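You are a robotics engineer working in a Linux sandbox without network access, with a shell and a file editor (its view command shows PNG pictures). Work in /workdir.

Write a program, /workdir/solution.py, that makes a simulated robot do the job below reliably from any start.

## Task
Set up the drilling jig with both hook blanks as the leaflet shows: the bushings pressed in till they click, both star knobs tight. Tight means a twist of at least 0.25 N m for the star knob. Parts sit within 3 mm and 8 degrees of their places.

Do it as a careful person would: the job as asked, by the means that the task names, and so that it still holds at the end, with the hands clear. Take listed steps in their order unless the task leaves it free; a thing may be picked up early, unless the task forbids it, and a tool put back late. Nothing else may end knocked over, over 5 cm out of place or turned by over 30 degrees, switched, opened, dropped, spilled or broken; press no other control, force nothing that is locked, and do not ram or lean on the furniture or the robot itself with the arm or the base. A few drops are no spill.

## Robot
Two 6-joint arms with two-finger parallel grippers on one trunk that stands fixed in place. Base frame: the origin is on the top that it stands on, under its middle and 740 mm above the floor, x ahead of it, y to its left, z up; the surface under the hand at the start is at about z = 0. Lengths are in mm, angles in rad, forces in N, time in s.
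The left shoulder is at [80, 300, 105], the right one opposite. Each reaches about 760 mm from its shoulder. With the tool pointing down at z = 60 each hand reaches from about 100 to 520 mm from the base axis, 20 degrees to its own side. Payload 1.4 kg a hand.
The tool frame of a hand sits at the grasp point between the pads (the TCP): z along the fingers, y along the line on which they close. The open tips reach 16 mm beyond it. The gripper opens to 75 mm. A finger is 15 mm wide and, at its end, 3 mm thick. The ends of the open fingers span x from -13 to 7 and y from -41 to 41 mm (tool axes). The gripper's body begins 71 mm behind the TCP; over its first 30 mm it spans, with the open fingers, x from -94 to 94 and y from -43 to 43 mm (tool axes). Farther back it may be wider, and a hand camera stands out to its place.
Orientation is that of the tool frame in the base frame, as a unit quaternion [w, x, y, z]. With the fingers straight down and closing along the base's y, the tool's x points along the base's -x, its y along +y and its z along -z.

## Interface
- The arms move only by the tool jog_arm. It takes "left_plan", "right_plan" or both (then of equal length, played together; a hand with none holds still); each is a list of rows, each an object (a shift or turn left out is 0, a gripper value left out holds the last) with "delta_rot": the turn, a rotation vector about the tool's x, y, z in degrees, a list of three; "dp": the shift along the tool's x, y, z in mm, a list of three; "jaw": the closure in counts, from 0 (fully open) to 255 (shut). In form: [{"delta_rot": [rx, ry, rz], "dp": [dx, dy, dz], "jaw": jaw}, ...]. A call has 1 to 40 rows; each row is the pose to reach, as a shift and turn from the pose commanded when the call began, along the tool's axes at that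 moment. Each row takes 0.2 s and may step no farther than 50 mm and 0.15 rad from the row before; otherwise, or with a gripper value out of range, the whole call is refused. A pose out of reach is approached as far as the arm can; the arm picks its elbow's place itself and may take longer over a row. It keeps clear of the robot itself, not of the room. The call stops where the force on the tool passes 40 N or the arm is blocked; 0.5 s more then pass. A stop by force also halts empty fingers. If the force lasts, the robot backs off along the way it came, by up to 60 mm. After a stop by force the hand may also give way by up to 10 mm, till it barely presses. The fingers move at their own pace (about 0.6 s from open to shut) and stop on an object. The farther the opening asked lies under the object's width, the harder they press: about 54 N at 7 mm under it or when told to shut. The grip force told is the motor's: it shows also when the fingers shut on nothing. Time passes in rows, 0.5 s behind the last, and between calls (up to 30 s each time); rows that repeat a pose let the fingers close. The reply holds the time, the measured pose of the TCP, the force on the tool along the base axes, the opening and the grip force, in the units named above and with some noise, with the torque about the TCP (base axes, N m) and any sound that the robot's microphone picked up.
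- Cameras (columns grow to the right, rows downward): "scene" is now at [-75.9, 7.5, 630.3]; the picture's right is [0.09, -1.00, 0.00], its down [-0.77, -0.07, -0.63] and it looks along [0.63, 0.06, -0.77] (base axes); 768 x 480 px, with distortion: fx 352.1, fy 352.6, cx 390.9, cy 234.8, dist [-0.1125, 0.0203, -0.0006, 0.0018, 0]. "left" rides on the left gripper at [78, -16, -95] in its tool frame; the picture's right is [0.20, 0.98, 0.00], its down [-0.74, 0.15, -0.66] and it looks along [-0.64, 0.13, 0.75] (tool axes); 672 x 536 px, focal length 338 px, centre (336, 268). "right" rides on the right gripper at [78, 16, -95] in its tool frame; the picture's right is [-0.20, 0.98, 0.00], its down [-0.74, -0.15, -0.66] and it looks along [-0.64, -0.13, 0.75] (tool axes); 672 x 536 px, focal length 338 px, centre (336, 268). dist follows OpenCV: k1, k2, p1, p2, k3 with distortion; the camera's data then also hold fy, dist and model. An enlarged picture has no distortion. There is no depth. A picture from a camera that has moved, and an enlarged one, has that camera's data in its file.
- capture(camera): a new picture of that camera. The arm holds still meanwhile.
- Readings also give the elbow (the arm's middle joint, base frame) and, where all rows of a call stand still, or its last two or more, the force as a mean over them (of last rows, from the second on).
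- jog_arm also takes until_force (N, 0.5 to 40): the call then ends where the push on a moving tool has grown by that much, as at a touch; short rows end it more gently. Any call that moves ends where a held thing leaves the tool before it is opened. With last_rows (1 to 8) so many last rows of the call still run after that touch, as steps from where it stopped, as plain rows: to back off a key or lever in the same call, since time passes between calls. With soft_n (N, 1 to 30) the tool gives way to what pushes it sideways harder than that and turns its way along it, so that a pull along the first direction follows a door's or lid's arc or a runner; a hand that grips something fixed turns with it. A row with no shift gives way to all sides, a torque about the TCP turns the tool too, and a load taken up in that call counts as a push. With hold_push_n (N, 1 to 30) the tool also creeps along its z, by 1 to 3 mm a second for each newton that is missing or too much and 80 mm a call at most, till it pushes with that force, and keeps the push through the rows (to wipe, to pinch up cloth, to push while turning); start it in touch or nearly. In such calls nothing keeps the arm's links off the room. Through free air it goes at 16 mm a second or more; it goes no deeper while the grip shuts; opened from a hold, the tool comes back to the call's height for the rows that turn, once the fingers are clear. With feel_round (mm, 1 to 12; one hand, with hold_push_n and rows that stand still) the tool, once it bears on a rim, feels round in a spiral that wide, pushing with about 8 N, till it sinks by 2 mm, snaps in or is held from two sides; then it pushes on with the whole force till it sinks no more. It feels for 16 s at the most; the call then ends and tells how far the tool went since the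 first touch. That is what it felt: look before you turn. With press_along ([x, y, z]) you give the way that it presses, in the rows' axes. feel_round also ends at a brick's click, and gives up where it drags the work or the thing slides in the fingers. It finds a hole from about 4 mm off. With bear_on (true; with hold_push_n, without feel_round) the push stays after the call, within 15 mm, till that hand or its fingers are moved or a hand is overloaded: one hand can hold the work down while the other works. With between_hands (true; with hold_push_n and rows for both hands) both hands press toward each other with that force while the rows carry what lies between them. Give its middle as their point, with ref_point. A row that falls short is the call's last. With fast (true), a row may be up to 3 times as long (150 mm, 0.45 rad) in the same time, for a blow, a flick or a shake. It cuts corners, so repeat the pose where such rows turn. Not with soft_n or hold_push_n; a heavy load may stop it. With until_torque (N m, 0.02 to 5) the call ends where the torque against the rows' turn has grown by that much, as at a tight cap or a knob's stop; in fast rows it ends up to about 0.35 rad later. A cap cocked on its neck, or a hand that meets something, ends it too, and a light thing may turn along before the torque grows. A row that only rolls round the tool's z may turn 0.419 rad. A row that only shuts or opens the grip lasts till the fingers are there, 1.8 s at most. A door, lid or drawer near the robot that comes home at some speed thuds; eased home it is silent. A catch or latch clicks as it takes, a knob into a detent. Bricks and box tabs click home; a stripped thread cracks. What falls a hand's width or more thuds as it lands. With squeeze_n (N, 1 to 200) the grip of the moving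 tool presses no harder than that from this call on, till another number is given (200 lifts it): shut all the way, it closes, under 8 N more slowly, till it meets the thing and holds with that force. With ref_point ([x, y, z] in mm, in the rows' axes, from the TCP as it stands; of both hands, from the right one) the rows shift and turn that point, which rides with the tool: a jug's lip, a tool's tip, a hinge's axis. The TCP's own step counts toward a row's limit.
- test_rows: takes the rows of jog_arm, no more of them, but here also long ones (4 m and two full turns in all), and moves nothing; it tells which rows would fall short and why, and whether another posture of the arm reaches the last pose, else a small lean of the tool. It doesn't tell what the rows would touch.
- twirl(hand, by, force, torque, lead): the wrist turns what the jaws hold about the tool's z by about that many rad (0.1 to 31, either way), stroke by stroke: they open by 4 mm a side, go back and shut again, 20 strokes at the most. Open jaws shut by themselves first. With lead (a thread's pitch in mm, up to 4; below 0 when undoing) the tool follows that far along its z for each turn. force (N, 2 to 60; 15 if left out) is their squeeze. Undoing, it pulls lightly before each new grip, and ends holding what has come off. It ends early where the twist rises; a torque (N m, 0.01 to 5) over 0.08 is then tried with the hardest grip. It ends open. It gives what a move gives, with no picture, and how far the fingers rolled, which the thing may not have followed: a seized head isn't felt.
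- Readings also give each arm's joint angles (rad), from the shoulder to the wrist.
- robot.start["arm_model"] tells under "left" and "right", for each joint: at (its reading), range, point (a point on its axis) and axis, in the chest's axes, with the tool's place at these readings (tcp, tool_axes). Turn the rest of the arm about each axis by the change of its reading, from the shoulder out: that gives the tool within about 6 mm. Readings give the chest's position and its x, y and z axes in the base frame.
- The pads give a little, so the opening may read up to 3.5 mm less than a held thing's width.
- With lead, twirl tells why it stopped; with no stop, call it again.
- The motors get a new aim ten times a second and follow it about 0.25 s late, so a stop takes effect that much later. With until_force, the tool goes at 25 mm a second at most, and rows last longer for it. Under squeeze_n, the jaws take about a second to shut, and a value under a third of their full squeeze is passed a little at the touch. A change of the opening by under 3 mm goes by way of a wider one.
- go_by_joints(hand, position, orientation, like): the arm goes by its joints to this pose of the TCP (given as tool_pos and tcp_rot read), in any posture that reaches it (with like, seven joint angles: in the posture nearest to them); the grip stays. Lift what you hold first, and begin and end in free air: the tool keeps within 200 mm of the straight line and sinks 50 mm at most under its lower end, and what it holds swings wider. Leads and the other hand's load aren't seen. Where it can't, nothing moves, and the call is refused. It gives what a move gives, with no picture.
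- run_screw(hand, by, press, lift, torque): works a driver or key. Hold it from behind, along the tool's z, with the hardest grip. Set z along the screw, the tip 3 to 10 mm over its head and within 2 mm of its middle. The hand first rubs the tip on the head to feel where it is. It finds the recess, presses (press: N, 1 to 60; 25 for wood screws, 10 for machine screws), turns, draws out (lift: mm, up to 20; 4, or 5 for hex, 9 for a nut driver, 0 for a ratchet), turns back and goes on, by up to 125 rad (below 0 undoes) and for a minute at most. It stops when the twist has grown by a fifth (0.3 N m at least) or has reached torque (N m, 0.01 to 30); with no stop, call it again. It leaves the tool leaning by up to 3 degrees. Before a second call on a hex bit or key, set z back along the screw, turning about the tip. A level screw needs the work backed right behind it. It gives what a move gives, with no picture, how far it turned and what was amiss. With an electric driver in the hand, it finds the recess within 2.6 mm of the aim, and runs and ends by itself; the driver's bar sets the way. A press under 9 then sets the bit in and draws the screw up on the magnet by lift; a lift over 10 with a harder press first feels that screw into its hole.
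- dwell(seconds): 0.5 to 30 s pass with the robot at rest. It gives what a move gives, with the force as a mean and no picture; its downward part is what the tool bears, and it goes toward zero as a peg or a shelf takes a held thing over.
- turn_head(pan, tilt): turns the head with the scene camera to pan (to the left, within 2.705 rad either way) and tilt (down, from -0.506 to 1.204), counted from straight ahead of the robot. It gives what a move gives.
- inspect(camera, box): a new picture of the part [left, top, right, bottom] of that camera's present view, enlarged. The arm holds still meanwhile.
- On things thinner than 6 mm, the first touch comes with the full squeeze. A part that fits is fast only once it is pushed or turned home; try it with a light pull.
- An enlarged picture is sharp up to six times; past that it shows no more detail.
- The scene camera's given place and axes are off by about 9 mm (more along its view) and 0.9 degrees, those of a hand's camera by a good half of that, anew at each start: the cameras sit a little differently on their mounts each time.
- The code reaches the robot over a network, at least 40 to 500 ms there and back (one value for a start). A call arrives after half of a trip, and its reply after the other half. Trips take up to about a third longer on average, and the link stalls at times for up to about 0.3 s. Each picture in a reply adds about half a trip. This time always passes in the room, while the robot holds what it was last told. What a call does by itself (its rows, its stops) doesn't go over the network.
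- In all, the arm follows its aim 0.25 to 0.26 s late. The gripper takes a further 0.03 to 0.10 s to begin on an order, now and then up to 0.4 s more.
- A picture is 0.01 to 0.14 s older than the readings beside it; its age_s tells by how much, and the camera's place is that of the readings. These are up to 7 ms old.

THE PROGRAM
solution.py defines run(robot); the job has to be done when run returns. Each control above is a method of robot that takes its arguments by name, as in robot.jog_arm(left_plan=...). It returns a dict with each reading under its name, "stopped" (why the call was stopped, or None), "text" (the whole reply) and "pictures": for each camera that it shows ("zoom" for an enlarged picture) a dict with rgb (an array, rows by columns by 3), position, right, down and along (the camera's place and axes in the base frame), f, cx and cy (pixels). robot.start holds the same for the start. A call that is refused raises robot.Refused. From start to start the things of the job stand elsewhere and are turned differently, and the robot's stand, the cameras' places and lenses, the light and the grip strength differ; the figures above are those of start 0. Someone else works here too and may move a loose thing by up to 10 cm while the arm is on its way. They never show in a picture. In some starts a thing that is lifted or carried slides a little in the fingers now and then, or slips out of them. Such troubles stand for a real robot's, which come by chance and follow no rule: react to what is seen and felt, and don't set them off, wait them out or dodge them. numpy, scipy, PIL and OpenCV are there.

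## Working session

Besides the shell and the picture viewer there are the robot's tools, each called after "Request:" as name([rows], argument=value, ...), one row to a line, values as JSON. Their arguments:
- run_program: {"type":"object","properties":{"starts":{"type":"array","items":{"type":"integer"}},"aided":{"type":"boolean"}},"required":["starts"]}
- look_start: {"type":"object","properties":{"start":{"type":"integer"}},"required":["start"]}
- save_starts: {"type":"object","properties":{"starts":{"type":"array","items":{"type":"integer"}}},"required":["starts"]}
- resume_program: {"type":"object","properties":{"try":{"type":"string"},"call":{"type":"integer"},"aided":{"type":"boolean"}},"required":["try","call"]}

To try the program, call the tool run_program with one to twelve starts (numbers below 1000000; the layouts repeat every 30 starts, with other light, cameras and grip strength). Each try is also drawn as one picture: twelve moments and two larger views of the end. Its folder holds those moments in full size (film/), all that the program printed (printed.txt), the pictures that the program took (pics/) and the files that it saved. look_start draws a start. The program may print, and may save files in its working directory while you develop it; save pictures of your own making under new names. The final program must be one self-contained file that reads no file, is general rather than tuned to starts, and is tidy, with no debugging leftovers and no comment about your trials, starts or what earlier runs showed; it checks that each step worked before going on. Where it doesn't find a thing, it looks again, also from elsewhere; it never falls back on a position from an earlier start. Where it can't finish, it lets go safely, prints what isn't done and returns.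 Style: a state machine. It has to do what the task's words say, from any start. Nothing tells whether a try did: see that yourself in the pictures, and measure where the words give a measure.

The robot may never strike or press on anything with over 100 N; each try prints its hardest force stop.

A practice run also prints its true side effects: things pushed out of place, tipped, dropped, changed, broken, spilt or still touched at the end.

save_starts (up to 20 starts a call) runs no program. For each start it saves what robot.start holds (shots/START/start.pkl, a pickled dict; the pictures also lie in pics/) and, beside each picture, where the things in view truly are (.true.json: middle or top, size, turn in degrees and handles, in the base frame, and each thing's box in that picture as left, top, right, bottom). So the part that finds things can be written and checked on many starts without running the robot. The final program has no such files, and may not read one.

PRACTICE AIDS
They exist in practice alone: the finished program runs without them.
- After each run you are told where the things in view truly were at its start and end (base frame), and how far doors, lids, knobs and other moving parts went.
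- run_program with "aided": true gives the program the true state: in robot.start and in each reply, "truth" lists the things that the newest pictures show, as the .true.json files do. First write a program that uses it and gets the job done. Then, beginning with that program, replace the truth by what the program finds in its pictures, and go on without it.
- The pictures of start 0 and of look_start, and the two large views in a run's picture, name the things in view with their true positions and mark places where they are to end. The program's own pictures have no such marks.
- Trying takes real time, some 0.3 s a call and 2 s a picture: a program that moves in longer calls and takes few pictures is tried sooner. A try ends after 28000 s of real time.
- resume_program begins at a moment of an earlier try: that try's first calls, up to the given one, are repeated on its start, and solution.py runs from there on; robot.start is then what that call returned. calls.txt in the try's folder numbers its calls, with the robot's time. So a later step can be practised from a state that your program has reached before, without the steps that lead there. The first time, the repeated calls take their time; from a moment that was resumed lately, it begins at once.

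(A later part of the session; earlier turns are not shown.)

```bash
cd /workdir; cat shots/1/pics/000_scene.true.json; echo; mkdir -p tools view; cat > tools/summ.py <<'EOF'
import json, pickle, numpy as np, cv2
for s in range(20):
    t = json.load(open(f'shots/{s}/pics/000_scene.true.json'))
    st = pickle.load(open(f'shots/{s}/start.pkl','rb'))
    things = t if isinstance(t, list) else t.get('things', t)
    print('--', s, st['head pan, tilt'], st['pictures']['scene']['position'], st['left_tool_pos'], st['right_tool_pos'])
    for o in things:
        print('    ', o['name'], o['centre'], o['size'], o['yaw'], o.get('tilt'), o['foot_top_z'])
for k in range(5):
    ims = [cv2.imread(f'shots/{s}/pics/000_scene.png') for s in range(4*k, 4*k+4)]
    cv2.imwrite(f'view/m{k}.png', np.vstack([np.hstack(ims[:2]), np.hstack(ims[2:])]))
EOF
python3 tools/summ.py
```

```text
{"time_s": 0.0, "things": [{"name": "red nest plate", "centre": [358.0, 248.0, 23.0], "size": [224.0, 52.0, 8.0], "yaw": 0.0, "tilt": 0, "foot_top_z": [19.0, 27.0], "box": [256, 162, 310, 256]}, {"name": "guide bar", "centre": [358.0, -132.0, 24.0], "size": [224.0, 28.0, 10.0], "yaw": 0.0, "tilt": 0, "foot_top_z": [19.0, 29.0], "box": [471, 175, 491, 274]}, {"name": "hook blank", "centre": [404.0, 429.0, 10.0], "size": [70.0, 40.0, 19.0], "yaw": 66.0, "tilt": 0, "foot_top_z": [0.0, 19.0], "box": [191, 171, 228, 195]}, {"name": "hook blank", "centre": [444.0, 322.0, 21.0], "size": [70.0, 40.0, 19.0], "yaw": 16.0, "tilt": 0, "foot_top_z": [11.0, 30.0], "box": [251, 156, 272, 186]}, {"name": "drill bushing", "centre": [215.0, -322.0, 9.0], "size": [18.0, 18.0, 18.0], "yaw": -46.0, "tilt": 0, "foot_top_z": [0.0, 18.0], "box": [583, 294, 595, 305]}, {"name": "star knob", "centre": [195.0, -126.0, 13.0], "size":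 [39.0, 39.0, 25.0], "yaw": -27.0, "tilt": 0, "foot_top_z": [0.0, 25.0], "box": [468, 289, 493, 313]}, {"name": "drill bushing", "centre": [475.0, -324.0, 9.0], "size": [18.0, 18.0, 18.0], "yaw": 14.0, "tilt": 0, "foot_top_z": [0.0, 18.0], "box": [561, 183, 571, 193]}, {"name": "star knob", "centre": [210.0, -49.0, 16.0], "size": [39.0, 39.0, 25.0], "yaw": -69.0, "tilt": 53, "foot_top_z": [-13.0, 45.0], "box": [422, 278, 446, 301]}, {"name": "jig base", "centre": [373.0, 48.0, 41.0], "size": [240.0, 110.0, 59.0], "yaw": -90.0, "tilt": 0, "foot_top_z": [11.0, 70.0], "box": [321, 180, 450, 239]}, {"name": "jig build board", "centre": [358.0, 48.0, 11.0], "size": [680.0, 260.0, 22.0], "yaw": -90.0, "tilt": 0, "foot_top_z": [0.0, 22.0], "box": [199, 158, 570, 294]}, {"name": "drilling jig leaflet", "centre": [623.0, 36.0, 133.0], "size": [420.0, 193.0, 265.0], "yaw": -90.0, "tilt": 0, "foot_top_z": [0.0, 265.0], "box": [299, 3, 522, 167]}]}
-- 0 [0.089, 0.885] [-75.9   7.5 630.3] [398.1, 296.7, 129.4] [399.0, -297.1, 131.1]
     red nest plate [308.0, 248.0, 23.0] [224.0, 52.0, 8.0] 0.0 0 [19.0, 27.0]
     guide bar [308.0, -132.0, 24.0] [224.0, 28.0, 10.0] 0.0 0 [19.0, 29.0]
     hook blank [148.0, 134.0, 16.0] [70.0, 40.0, 19.0] -14.0 10 [0.0, 31.0]
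     hook blank [379.0, 426.0, 10.0] [70.0, 40.0, 19.0] -16.0 0 [0.0, 19.0]
     drill bushing [318.0, -278.0, 20.0] [18.0, 18.0, 18.0] 8.0 0 [11.0, 29.0]
     star knob [158.0, -303.0, 13.0] [39.0, 39.0, 25.0] 145.0 0 [0.0, 25.0]
     drill bushing [415.0, 9.0, 20.0] [18.0, 18.0, 18.0] -135.0 0 [11.0, 29.0]
     star knob [426.0, -50.0, 24.0] [39.0, 39.0, 25.0] -115.0 0 [11.0, 36.0]
     jig base [323.0, 48.0, 41.0] [240.0, 110.0, 59.0] -90.0 0 [11.0, 70.0]
     jig build board [308.0, 48.0, 11.0] [680.0, 260.0, 22.0] -90.0 0 [0.0, 22.0]
     drilling jig leaflet [577.0, 6.0, 133.0] [420.0, 193.0, 265.0] -88.0 0 [0.0, 265.0]
-- 1 [0.091, 0.974] [-81.9   7.2 623.1] [398.5, 297.5, 132.6] [398.5, -297.1, 130.9]
     red nest plate [358.0, 248.0, 23.0] [224.0, 52.0, 8.0] 0.0 0 [19.0, 27.0]
     guide bar [358.0, -132.0, 24.0] [224.0, 28.0, 10.0] 0.0 0 [19.0, 29.0]
     hook blank [404.0, 429.0, 10.0] [70.0, 40.0, 19.0] 66.0 0 [0.0, 19.0]
     hook blank [444.0, 322.0, 21.0] [70.0, 40.0, 19.0] 16.0 0 [11.0, 30.0]
     drill bushing [215.0, -322.0, 9.0] [18.0, 18.0, 18.0] -46.0 0 [0.0, 18.0]
     star knob [195.0, -126.0, 13.0] [39.0, 39.0, 25.0] -27.0 0 [0.0, 25.0]
     drill bushing [475.0, -324.0, 9.0] [18.0, 18.0, 18.0] 14.0 0 [0.0, 18.0]
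     star knob [210.0, -49.0, 16.0] [39.0, 39.0, 25.0] -69.0 53 [-13.0, 45.0]
     jig base [373.0, 48.0, 41.0] [240.0, 110.0, 59.0] -90.0 0 [11.0, 70.0]
     jig build board [358.0, 48.0, 11.0] [680.0, 260.0, 22.0] -90.0 0 [0.0, 22.0]
     drilling jig leaflet [623.0, 36.0, 133.0] [420.0, 193.0, 265.0] -90.0 0 [0.0, 265.0]
-- 2 [-0.091, 0.96] [-80.9  -7.2 624.2] [398.5, 297.4, 132.7] [398.9, -297.2, 130.8]
     red nest plate [258.0, 98.0, 23.0] [224.0, 52.0, 8.0] 0.0 0 [19.0, 27.0]
     guide bar [258.0, -282.0, 24.0] [224.0, 28.0, 10.0] 0.0 0 [19.0, 29.0]
     hook blank [217.0, 269.0, 10.0] [70.0, 40.0, 19.0] -8.0 0 [0.0, 19.0]
     hook blank [380.0, -13.0, 21.0] [70.0, 40.0, 19.0] -125.0 0 [11.0, 30.0]
     drill bushing [367.0, -133.0, 20.0] [18.0, 18.0, 18.0] 62.0 0 [11.0, 29.0]
     star knob [215.0, -476.0, 19.0] [39.0, 39.0, 25.0] 3.0 90 [-4.0, 42.0]
     drill bushing [164.0, -232.0, 20.0] [18.0, 18.0, 18.0] 177.0 0 [11.0, 29.0]
     star knob [322.0, -465.0, 13.0] [39.0, 39.0, 25.0] 59.0 0 [0.0, 25.0]
     drilling jig leaflet [528.0, -102.0, 133.0] [420.0, 193.0, 265.0] -90.0 0 [0.0, 265.0]
     jig base [273.0, -102.0, 41.0] [240.0, 110.0, 59.0] -90.0 0 [11.0, 70.0]
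     jig build board [258.0, -102.0, 11.0] [680.0, 260.0, 22.0] -90.0 0 [0.0, 22.0]
-- 3 [-0.11, 1.084] [-90.3  -7.7 614.8] [398.3, 297.4, 131.8] [397.7, -297.5, 130.8]
     red nest plate [308.0, 198.0, 23.0] [224.0, 52.0, 8.0] 0.0 0 [19.0, 27.0]
     guide bar [308.0, -182.0, 24.0] [224.0, 28.0, 10.0] 0.0 0 [19.0, 29.0]
     hook blank [156.0, 192.0, 15.0] [70.0, 40.0, 19.0] -87.0 16 [0.0, 30.0]
     hook blank [337.0, 305.0, 21.0] [70.0, 40.0, 19.0] -77.0 0 [11.0, 30.0]
     drill bushing [143.0, -244.0, 9.0] [18.0, 18.0, 18.0] -121.0 0 [0.0, 18.0]
     star knob [247.0, -253.0, 24.0] [39.0, 39.0, 25.0] 150.0 0 [11.0, 36.0]
     drill bushing [424.0, 46.0, 20.0] [18.0, 18.0, 18.0] -10.0 0 [11.0, 29.0]
     star knob [328.0, -335.0, 24.0] [39.0, 39.0, 25.0] -132.0 0 [11.0, 36.0]
     drilling jig leaflet [572.0, -119.0, 133.0] [420.0, 193.0, 265.0] -89.0 0 [0.0, 265.0]
     jig base [323.0, -2.0, 41.0] [240.0, 110.0, 59.0] -90.0 0 [11.0, 70.0]
     jig build board [308.0, -2.0, 11.0] [680.0, 260.0, 22.0] -90.0 0 [0.0, 22.0]
-- 4 [0.237, 1.037] [-88.3  17.3 618.3] [396.8, 297.6, 119.9] [400.2, -297.5, 130.7]
     red nest plate [358.0, 248.0, 23.0] [224.0, 52.0, 8.0] 0.0 0 [19.0, 27.0]
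     guide bar [358.0, -132.0, 24.0] [224.0, 28.0, 10.0] 0.0 0 [19.0, 29.0]
     hook blank [292.0, 412.0, 16.0] [70.0, 40.0, 19.0] 25.0 12 [0.0, 32.0]
     hook blank [412.0, 364.0, 21.0] [70.0, 40.0, 19.0] -68.0 0 [11.0, 30.0]
     drill bushing [287.0, -279.0, 20.0] [18.0, 18.0, 18.0] 34.0 0 [11.0, 29.0]
     star knob [439.0, -188.0, 24.0] [39.0, 39.0, 25.0] -145.0 0 [11.0, 36.0]
     drill bushing [303.0, -322.0, 9.0] [18.0, 18.0, 18.0] -136.0 0 [0.0, 18.0]
     star knob [344.0, -248.0, 24.0] [39.0, 39.0, 25.0] -8.0 0 [11.0, 36.0]
     jig base [373.0, 48.0, 41.0] [240.0, 110.0, 59.0] -90.0 0 [11.0, 70.0]
     jig build board [358.0, 48.0, 11.0] [680.0, 260.0, 22.0] -90.0 0 [0.0, 22.0]
     drilling jig leaflet [630.0, -41.0, 133.0] [420.0, 193.0, 265.0] -91.0 0 [0.0, 265.0]
-- 5 [-0.065, 0.949] [-80.   -5.1 625. ] [398.6, 297.5, 134.8] [399.3, -297.5, 130.6]
     red nest plate [358.0, 148.0, 23.0] [224.0, 52.0, 8.0] 0.0 0 [19.0, 27.0]
     guide bar [358.0, -232.0, 24.0] [224.0, 28.0, 10.0] 0.0 0 [19.0, 29.0]
     hook blank [208.0, 246.0, 17.0] [70.0, 40.0, 19.0] -155.0 11 [0.0, 34.0]
     hook blank [393.0, 237.0, 21.0] [70.0, 40.0, 19.0] -96.0 0 [11.0, 30.0]
     drill bushing [262.0, -84.0, 20.0] [18.0, 18.0, 18.0] -53.0 0 [11.0, 29.0]
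     star knob [253.0, -304.0, 24.0] [39.0, 39.0, 25.0] -144.0 0 [11.0, 36.0]
     drill bushing [516.0, -339.0, 9.0] [18.0, 18.0, 18.0] -13.0 0 [0.0, 18.0]
     star knob [450.0, -293.0, 24.0] [39.0, 39.0, 25.0] 175.0 0 [11.0, 36.0]
     jig base [373.0, -52.0, 41.0] [240.0, 110.0, 59.0] -90.0 0 [11.0, 70.0]
     jig build board [358.0, -52.0, 11.0] [680.0, 260.0, 22.0] -90.0 0 [0.0, 22.0]
     drilling jig leaflet [612.0, 8.0, 133.0] [420.0, 193.0, 265.0] -87.0 0 [0.0, 265.0]
-- 6 [-0.115, 0.953] [-80.6  -9.2 624.8] [398.6, 297.1, 132.7] [398.8, -297.5, 131.1]
     red nest plate [308.0, 148.0, 23.0] [224.0, 52.0, 8.0] 0.0 0 [19.0, 27.0]
     guide bar [308.0, -232.0, 24.0] [224.0, 28.0, 10.0] 0.0 0 [19.0, 29.0]
     hook blank [463.0, 280.0, 10.0] [70.0, 40.0, 19.0] -84.0 0 [0.0, 19.0]
     hook blank [387.0, 298.0, 18.0] [70.0, 40.0, 19.0] 114.0 14 [0.0, 37.0]
     drill bushing [158.0, -225.0, 9.0] [18.0, 18.0, 18.0] -7.0 0 [0.0, 18.0]
     drill bushing [449.0, -187.0, 9.0] [18.0, 18.0, 18.0] -20.0 0 [0.0, 18.0]
     star knob [302.0, -438.0, 13.0] [39.0, 39.0, 25.0] -56.0 0 [0.0, 25.0]
     jig base [323.0, -52.0, 41.0] [240.0, 110.0, 59.0] -90.0 0 [11.0, 70.0]
     jig build board [308.0, -52.0, 11.0] [680.0, 260.0, 22.0] -90.0 0 [0.0, 22.0]
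     drilling jig leaflet [578.0, -52.0, 133.0] [420.0, 193.0, 265.0] -90.0 0 [0.0, 265.0]
-- 7 [-0.229, 0.995] [-85.  -17.4 621.4] [398.3, 297.5, 131.6] [399.0, -298.0, 131.0]
     red nest plate [308.0, 98.0, 23.0] [224.0, 52.0, 8.0] 0.0 0 [19.0, 27.0]
     guide bar [308.0, -282.0, 24.0] [224.0, 28.0, 10.0] 0.0 0 [19.0, 29.0]
     hook blank [350.0, 266.0, 10.0] [70.0, 40.0, 19.0] 145.0 0 [0.0, 19.0]
     hook blank [441.0, 199.0, 21.0] [70.0, 40.0, 19.0] -103.0 0 [11.0, 30.0]
     star knob [187.0, -189.0, 24.0] [39.0, 39.0, 25.0] 127.0 0 [11.0, 36.0]
     drill bushing [430.0, -36.0, 20.0] [18.0, 18.0, 18.0] -166.0 0 [11.0, 29.0]
     star knob [280.0, -378.0, 24.0] [39.0, 39.0, 25.0] 156.0 0 [11.0, 36.0]
     drilling jig leaflet [569.0, -140.0, 133.0] [420.0, 193.0, 265.0] -92.0 0 [0.0, 265.0]
     jig base [323.0, -102.0, 41.0] [240.0, 110.0, 59.0] -90.0 0 [11.0, 70.0]
     jig build board [308.0, -102.0, 11.0] [680.0, 260.0, 22.0] -90.0 0 [0.0, 22.0]
-- 8 [-0.138, 0.935] [-79.7 -11.1 626.1] [397.2, 297.8, 132.9] [398.0, -297.6, 131.0]
     red nest plate [358.0, 248.0, 23.0] [224.0, 52.0, 8.0] 0.0 0 [19.0, 27.0]
     guide bar [358.0, -132.0, 24.0] [224.0, 28.0, 10.0] 0.0 0 [19.0, 29.0]
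     hook blank [234.0, 337.0, 21.0] [70.0, 40.0, 19.0] -18.0 0 [11.0, 30.0]
     hook blank [342.0, 359.0, 21.0] [70.0, 40.0, 19.0] -129.0 0 [11.0, 30.0]
     drill bushing [259.0, -257.0, 20.0] [18.0, 18.0, 18.0] 53.0 0 [11.0, 29.0]
     star knob [325.0, -287.0, 24.0] [39.0, 39.0, 25.0] -103.0 0 [11.0, 36.0]
     drill bushing [200.0, -232.0, 9.0] [18.0, 18.0, 18.0] 67.0 0 [0.0, 18.0]
     star knob [212.0, -45.0, 13.0] [39.0, 39.0, 25.0] 136.0 0 [0.0, 25.0]
     jig base [373.0, 48.0, 41.0] [240.0, 110.0, 59.0] -90.0 0 [11.0, 70.0]
     jig build board [358.0, 48.0, 11.0] [680.0, 260.0, 22.0] -90.0 0 [0.0, 22.0]
     drilling jig leaflet [624.0, 65.0, 133.0] [420.0, 193.0, 265.0] -91.0 0 [0.0, 265.0]
-- 9 [-0.145, 1.018] [-85.6 -10.9 619.7] [399.1, 297.4, 128.6] [398.9, -297.3, 131.0]
     red nest plate [358.0, 198.0, 23.0] [224.0, 52.0, 8.0] 0.0 0 [19.0, 27.0]
     guide bar [358.0, -182.0, 24.0] [224.0, 28.0, 10.0] 0.0 0 [19.0, 29.0]
     hook blank [196.0, 52.0, 15.0] [70.0, 40.0, 19.0] 16.0 10 [-1.0, 31.0]
     hook blank [389.0, 319.0, 21.0] [70.0, 40.0, 19.0] -86.0 0 [11.0, 30.0]
     drill bushing [513.0, 0.0, 12.0] [18.0, 18.0, 18.0] -141.0 156 [-1.0, 25.0]
     star knob [450.0, -388.0, 13.0] [39.0, 39.0, 25.0] -42.0 0 [0.0, 25.0]
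     drill bushing [237.0, -139.0, 20.0] [18.0, 18.0, 18.0] 0.0 0 [11.0, 29.0]
     star knob [226.0, -377.0, 20.0] [39.0, 39.0, 25.0] 178.0 90 [-6.0, 45.0]
     jig base [373.0, -2.0, 41.0] [240.0, 110.0, 59.0] -90.0 0 [11.0, 70.0]
     jig build board [358.0, -2.0, 11.0] [680.0, 260.0, 22.0] -90.0 0 [0.0, 22.0]
     drilling jig leaflet [620.0, -9.0, 133.0] [420.0, 193.0, 265.0] -91.0 0 [0.0, 265.0]
-- 10 [-0.265, 0.918] [-80.5 -21.6 627.6] [398.7, 297.1, 128.1] [396.9, -297.7, 131.7]
     red nest plate [358.0, 148.0, 23.0] [224.0, 52.0, 8.0] 0.0 0 [19.0, 27.0]
     guide bar [358.0, -232.0, 24.0] [224.0, 28.0, 10.0] 0.0 0 [19.0, 29.0]
     hook blank [249.0, 73.0, 21.0] [70.0, 40.0, 19.0] 32.0 0 [11.0, 30.0]
     hook blank [276.0, -11.0, 21.0] [70.0, 40.0, 19.0] -93.0 0 [11.0, 30.0]
     drill bushing [211.0, -163.0, 9.0] [18.0, 18.0, 18.0] -176.0 0 [0.0, 18.0]
     star knob [233.0, -340.0, 24.0] [39.0, 39.0, 25.0] 45.0 0 [11.0, 36.0]
     drill bushing [269.0, -83.0, 20.0] [18.0, 18.0, 18.0] 97.0 0 [11.0, 29.0]
     jig base [373.0, -52.0, 41.0] [240.0, 110.0, 59.0] -90.0 0 [11.0, 70.0]
     jig build board [358.0, -52.0, 11.0] [680.0, 260.0, 22.0] -90.0 0 [0.0, 22.0]
     drilling jig leaflet [614.0, -73.0, 133.0] [420.0, 193.0, 265.0] -88.0 0 [0.0, 265.0]
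-- 11 [-0.386, 1.173] [-101.7  -23.7  609. ] [399.2, 297.1, 126.2] [397.0, -298.1, 131.4]
     red nest plate [308.0, 98.0, 23.0] [224.0, 52.0, 8.0] 0.0 0 [19.0, 27.0]
     guide bar [308.0, -282.0, 24.0] [224.0, 28.0, 10.0] 0.0 0 [19.0, 29.0]
     hook blank [378.0, 277.0, 10.0] [70.0, 40.0, 19.0] -72.0 0 [0.0, 19.0]
     hook blank [178.0, 1.0, 21.0] [70.0, 40.0, 19.0] 135.0 0 [11.0, 30.0]
     star knob [393.0, -385.0, 24.0] [39.0, 39.0, 25.0] 76.0 0 [11.0, 36.0]
     drill bushing [429.0, -125.0, 20.0] [18.0, 18.0, 18.0] -133.0 0 [11.0, 29.0]
     star knob [336.0, -482.0, 13.0] [39.0, 39.0, 25.0] -88.0 0 [0.0, 25.0]
     jig base [323.0, -102.0, 41.0] [240.0, 110.0, 59.0] -90.0 0 [11.0, 70.0]
     jig build board [308.0, -102.0, 11.0] [680.0, 260.0, 22.0] -90.0 0 [0.0, 22.0]
     drilling jig leaflet [561.0, -101.0, 133.0] [420.0, 193.0, 265.0] -92.0 0 [0.0, 265.0]
-- 12 [0.243, 1.037] [-88.3  17.8 618.3] [397.9, 297.5, 126.2] [399.5, -297.7, 130.2]
     red nest plate [358.0, 348.0, 23.0] [224.0, 52.0, 8.0] 0.0 0 [19.0, 27.0]
     guide bar [358.0, -32.0, 24.0] [224.0, 28.0, 10.0] 0.0 0 [19.0, 29.0]
     hook blank [239.0, 260.0, 21.0] [70.0, 40.0, 19.0] -33.0 0 [11.0, 30.0]
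     hook blank [395.0, 484.0, 21.0] [70.0, 40.0, 19.0] -62.0 0 [11.0, 30.0]
     drill bushing [203.0, -155.0, 9.0] [18.0, 18.0, 18.0] -171.0 0 [0.0, 18.0]
     star knob [260.0, 68.0, 24.0] [39.0, 39.0, 25.0] -131.0 0 [11.0, 36.0]
     drill bushing [316.0, -148.0, 20.0] [18.0, 18.0, 18.0] -144.0 0 [11.0, 29.0]
     star knob [337.0, -246.0, 13.0] [39.0, 39.0, 25.0] -158.0 0 [0.0, 25.0]
     jig base [373.0, 148.0, 41.0] [240.0, 110.0, 59.0] -90.0 0 [11.0, 70.0]
     jig build board [358.0, 148.0, 11.0] [680.0, 260.0, 22.0] -90.0 0 [0.0, 22.0]
     drilling jig leaflet [615.0, 162.0, 133.0] [420.0, 193.0, 265.0] -91.0 0 [0.0, 265.0]
-- 13 [-0.094, 1.052] [-87.7  -6.9 617.1] [399.2, 297.4, 122.0] [397.2, -297.8, 131.4]
     red nest plate [308.0, 198.0, 23.0] [224.0, 52.0, 8.0] 0.0 0 [19.0, 27.0]
     guide bar [308.0, -182.0, 24.0] [224.0, 28.0, 10.0] 0.0 0 [19.0, 29.0]
     hook blank [154.0, 240.0, 10.0] [70.0, 40.0, 19.0] -104.0 0 [0.0, 19.0]
     hook blank [414.0, 354.0, 16.0] [70.0, 40.0, 19.0] -34.0 18 [-4.0, 36.0]
     drill bushing [469.0, -329.0, 9.0] [18.0, 18.0, 18.0] -45.0 0 [0.0, 18.0]
     star knob [188.0, -329.0, 24.0] [39.0, 39.0, 25.0] 137.0 0 [11.0, 36.0]
     drill bushing [429.0, 41.0, 20.0] [18.0, 18.0, 18.0] 100.0 0 [11.0, 29.0]
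     star knob [212.0, -48.0, 24.0] [39.0, 39.0, 25.0] -55.0 0 [11.0, 36.0]
     drilling jig leaflet [568.0, -67.0, 133.0] [420.0, 193.0, 265.0] -94.0 0 [0.0, 265.0]
     jig base [323.0, -2.0, 41.0] [240.0, 110.0, 59.0] -90.0 0 [11.0, 70.0]
     jig build board [308.0, -2.0, 11.0] [680.0, 260.0, 22.0] -90.0 0 [0.0, 22.0]
-- 14 [-0.138, 1.141] [-95.1  -9.  610.9] [399.0, 297.6, 126.4] [175.9, -531.9, 127.4]
     red nest plate [258.0, 98.0, 23.0] [224.0, 52.0, 8.0] 0.0 0 [19.0, 27.0]
     guide bar [258.0, -282.0, 24.0] [224.0, 28.0, 10.0] 0.0 0 [19.0, 29.0]
     hook blank [134.0, -41.0, 21.0] [70.0, 40.0, 19.0] 92.0 0 [11.0, 30.0]
     hook blank [229.0, 231.0, 21.0] [70.0, 40.0, 19.0] -172.0 0 [11.0, 30.0]
     drill bushing [279.0, -434.0, 20.0] [18.0, 18.0, 18.0] -104.0 0 [11.0, 29.0]
     drill bushing [369.0, -124.0, 20.0] [18.0, 18.0, 18.0] 80.0 0 [11.0, 29.0]
     star knob [248.0, -385.0, 24.0] [39.0, 39.0, 25.0] 179.0 0 [11.0, 36.0]
     jig base [273.0, -102.0, 41.0] [240.0, 110.0, 59.0] -90.0 0 [11.0, 70.0]
     jig build board [258.0, -102.0, 11.0] [680.0, 260.0, 22.0] -90.0 0 [0.0, 22.0]
-- 15 [-0.002, 0.827] [-7.200e+01 -2.000e-01  6.353e+02] [399.8, 297.1, 111.7] [399.1, -297.7, 131.0]
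     red nest plate [308.0, 198.0, 23.0] [224.0, 52.0, 8.0] 0.0 0 [19.0, 27.0]
     guide bar [308.0, -182.0, 24.0] [224.0, 28.0, 10.0] 0.0 0 [19.0, 29.0]
     hook blank [479.0, 259.0, 10.0] [70.0, 40.0, 19.0] -19.0 0 [0.0, 19.0]
     hook blank [279.0, 280.0, 21.0] [70.0, 40.0, 19.0] -141.0 0 [11.0, 30.0]
     drill bushing [435.0, -82.0, 20.0] [18.0, 18.0, 18.0] 103.0 0 [11.0, 29.0]
     star knob [207.0, -46.0, 24.0] [39.0, 39.0, 25.0] 120.0 0 [11.0, 36.0]
     drill bushing [449.0, -262.0, 9.0] [18.0, 18.0, 18.0] 117.0 0 [0.0, 18.0]
     star knob [177.0, -367.0, 13.0] [39.0, 39.0, 25.0] 116.0 0 [0.0, 25.0]
     jig base [323.0, -2.0, 41.0] [240.0, 110.0, 59.0] -90.0 0 [11.0, 70.0]
     jig build board [308.0, -2.0, 11.0] [680.0, 260.0, 22.0] -90.0 0 [0.0, 22.0]
     drilling jig leaflet [580.0, -14.0, 133.0] [420.0, 193.0, 265.0] -90.0 0 [0.0, 265.0]
-- 16 [-0.202, 1.063] [-89.6 -14.4 616.4] [399.0, 297.7, 120.5] [397.0, -297.3, 129.8]
     red nest plate [358.0, 148.0, 23.0] [224.0, 52.0, 8.0] 0.0 0 [19.0, 27.0]
     guide bar [358.0, -232.0, 24.0] [224.0, 28.0, 10.0] 0.0 0 [19.0, 29.0]
     hook blank [511.0, 285.0, 20.0] [70.0, 40.0, 19.0] 100.0 90 [0.0, 40.0]
     hook blank [378.0, 335.0, 10.0] [70.0, 40.0, 19.0] 43.0 0 [0.0, 19.0]
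     drill bushing [290.0, -306.0, 20.0] [18.0, 18.0, 18.0] -131.0 0 [11.0, 29.0]
     star knob [505.0, -411.0, 13.0] [39.0, 39.0, 25.0] -166.0 0 [0.0, 25.0]
     drill bushing [519.0, -102.0, 9.0] [18.0, 18.0, 18.0] 54.0 180 [0.0, 18.0]
     star knob [242.0, -176.0, 24.0] [39.0, 39.0, 25.0] 65.0 0 [11.0, 36.0]
     jig base [373.0, -52.0, 41.0] [240.0, 110.0, 59.0] -90.0 0 [11.0, 70.0]
     jig build board [358.0, -52.0, 11.0] [680.0, 260.0, 22.0] -90.0 0 [0.0, 22.0]
     drilling jig leaflet [625.0, -68.0, 133.0] [420.0, 193.0, 265.0] -89.0 0 [0.0, 265.0]
-- 17 [0.227, 0.815] [-73.7  19.9 636.3] [398.8, 297.3, 127.3] [398.4, -297.1, 131.2]
     red nest plate [358.0, 248.0, 23.0] [224.0, 52.0, 8.0] 0.0 0 [19.0, 27.0]
     guide bar [358.0, -132.0, 24.0] [224.0, 28.0, 10.0] 0.0 0 [19.0, 29.0]
     hook blank [473.0, 428.0, 10.0] [70.0, 40.0, 19.0] -45.0 0 [0.0, 19.0]
     hook blank [262.0, 407.0, 16.0] [70.0, 40.0, 19.0] -169.0 22 [0.0, 32.0]
     drill bushing [209.0, -173.0, 9.0] [18.0, 18.0, 18.0] -56.0 0 [0.0, 18.0]
     star knob [204.0, -282.0, 13.0] [39.0, 39.0, 25.0] -81.0 0 [0.0, 25.0]
     drill bushing [211.0, -116.0, 9.0] [18.0, 18.0, 18.0] -7.0 0 [0.0, 18.0]
     star knob [275.0, -337.0, 13.0] [39.0, 39.0, 25.0] -133.0 0 [0.0, 25.0]
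     jig base [373.0, 48.0, 41.0] [240.0, 110.0, 59.0] -90.0 0 [11.0, 70.0]
     jig build board [358.0, 48.0, 11.0] [680.0, 260.0, 22.0] -90.0 0 [0.0, 22.0]
     drilling jig leaflet [620.0, 3.0, 133.0] [420.0, 193.0, 265.0] -92.0 0 [0.0, 265.0]
-- 18 [-0.202, 1.112] [-93.5 -13.7 612.9] [399.1, 297.7, 125.7] [399.0, -297.2, 130.7]
     red nest plate [258.0, 148.0, 23.0] [224.0, 52.0, 8.0] 0.0 0 [19.0, 27.0]
     guide bar [258.0, -232.0, 24.0] [224.0, 28.0, 10.0] 0.0 0 [19.0, 29.0]
     hook blank [374.0, 301.0, 18.0] [70.0, 40.0, 19.0] -101.0 13 [0.0, 36.0]
     hook blank [294.0, 273.0, 21.0] [70.0, 40.0, 19.0] -139.0 0 [11.0, 30.0]
     drill bushing [332.0, -402.0, 10.0] [18.0, 18.0, 18.0] 10.0 26 [-2.0, 23.0]
     star knob [160.0, -315.0, 24.0] [39.0, 39.0, 25.0] -130.0 0 [11.0, 36.0]
     drill bushing [367.0, -424.0, 9.0] [18.0, 18.0, 18.0] -99.0 0 [0.0, 18.0]
     star knob [271.0, -372.0, 24.0] [39.0, 39.0, 25.0] -136.0 0 [11.0, 36.0]
     drilling jig leaflet [513.0, 30.0, 133.0] [420.0, 193.0, 265.0] -89.0 0 [0.0, 265.0]
     jig base [273.0, -52.0, 41.0] [240.0, 110.0, 59.0] -90.0 0 [11.0, 70.0]
     jig build board [258.0, -52.0, 11.0] [680.0, 260.0, 22.0] -90.0 0 [0.0, 22.0]
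-- 19 [0.293, 1.021] [-88.1  21.7 619.5] [398.8, 297.3, 126.1] [398.3, -297.9, 131.0]
     red nest plate [358.0, 348.0, 23.0] [224.0, 52.0, 8.0] 0.0 0 [19.0, 27.0]
     guide bar [358.0, -32.0, 24.0] [224.0, 28.0, 10.0] 0.0 0 [19.0, 29.0]
     hook blank [187.0, 361.0, 10.0] [70.0, 40.0, 19.0] 62.0 0 [0.0, 19.0]
     hook blank [418.0, 526.0, 10.0] [70.0, 40.0, 19.0] 32.0 0 [0.0, 19.0]
     drill bushing [351.0, -224.0, 9.0] [18.0, 18.0, 18.0] 72.0 0 [0.0, 18.0]
     star knob [405.0, -241.0, 13.0] [39.0, 39.0, 25.0] 119.0 0 [0.0, 25.0]
     drill bushing [256.0, -101.0, 20.0] [18.0, 18.0, 18.0] 168.0 0 [11.0, 29.0]
     star knob [501.0, -116.0, 13.0] [39.0, 39.0, 25.0] -46.0 0 [0.0, 25.0]
     jig base [373.0, 148.0, 41.0] [240.0, 110.0, 59.0] -90.0 0 [11.0, 70.0]
     jig build board [358.0, 148.0, 11.0] [680.0, 260.0, 22.0] -90.0 0 [0.0, 22.0]
     drilling jig leaflet [608.0, 150.0, 133.0] [420.0, 193.0, 265.0] -89.0 0 [0.0, 265.0]
```

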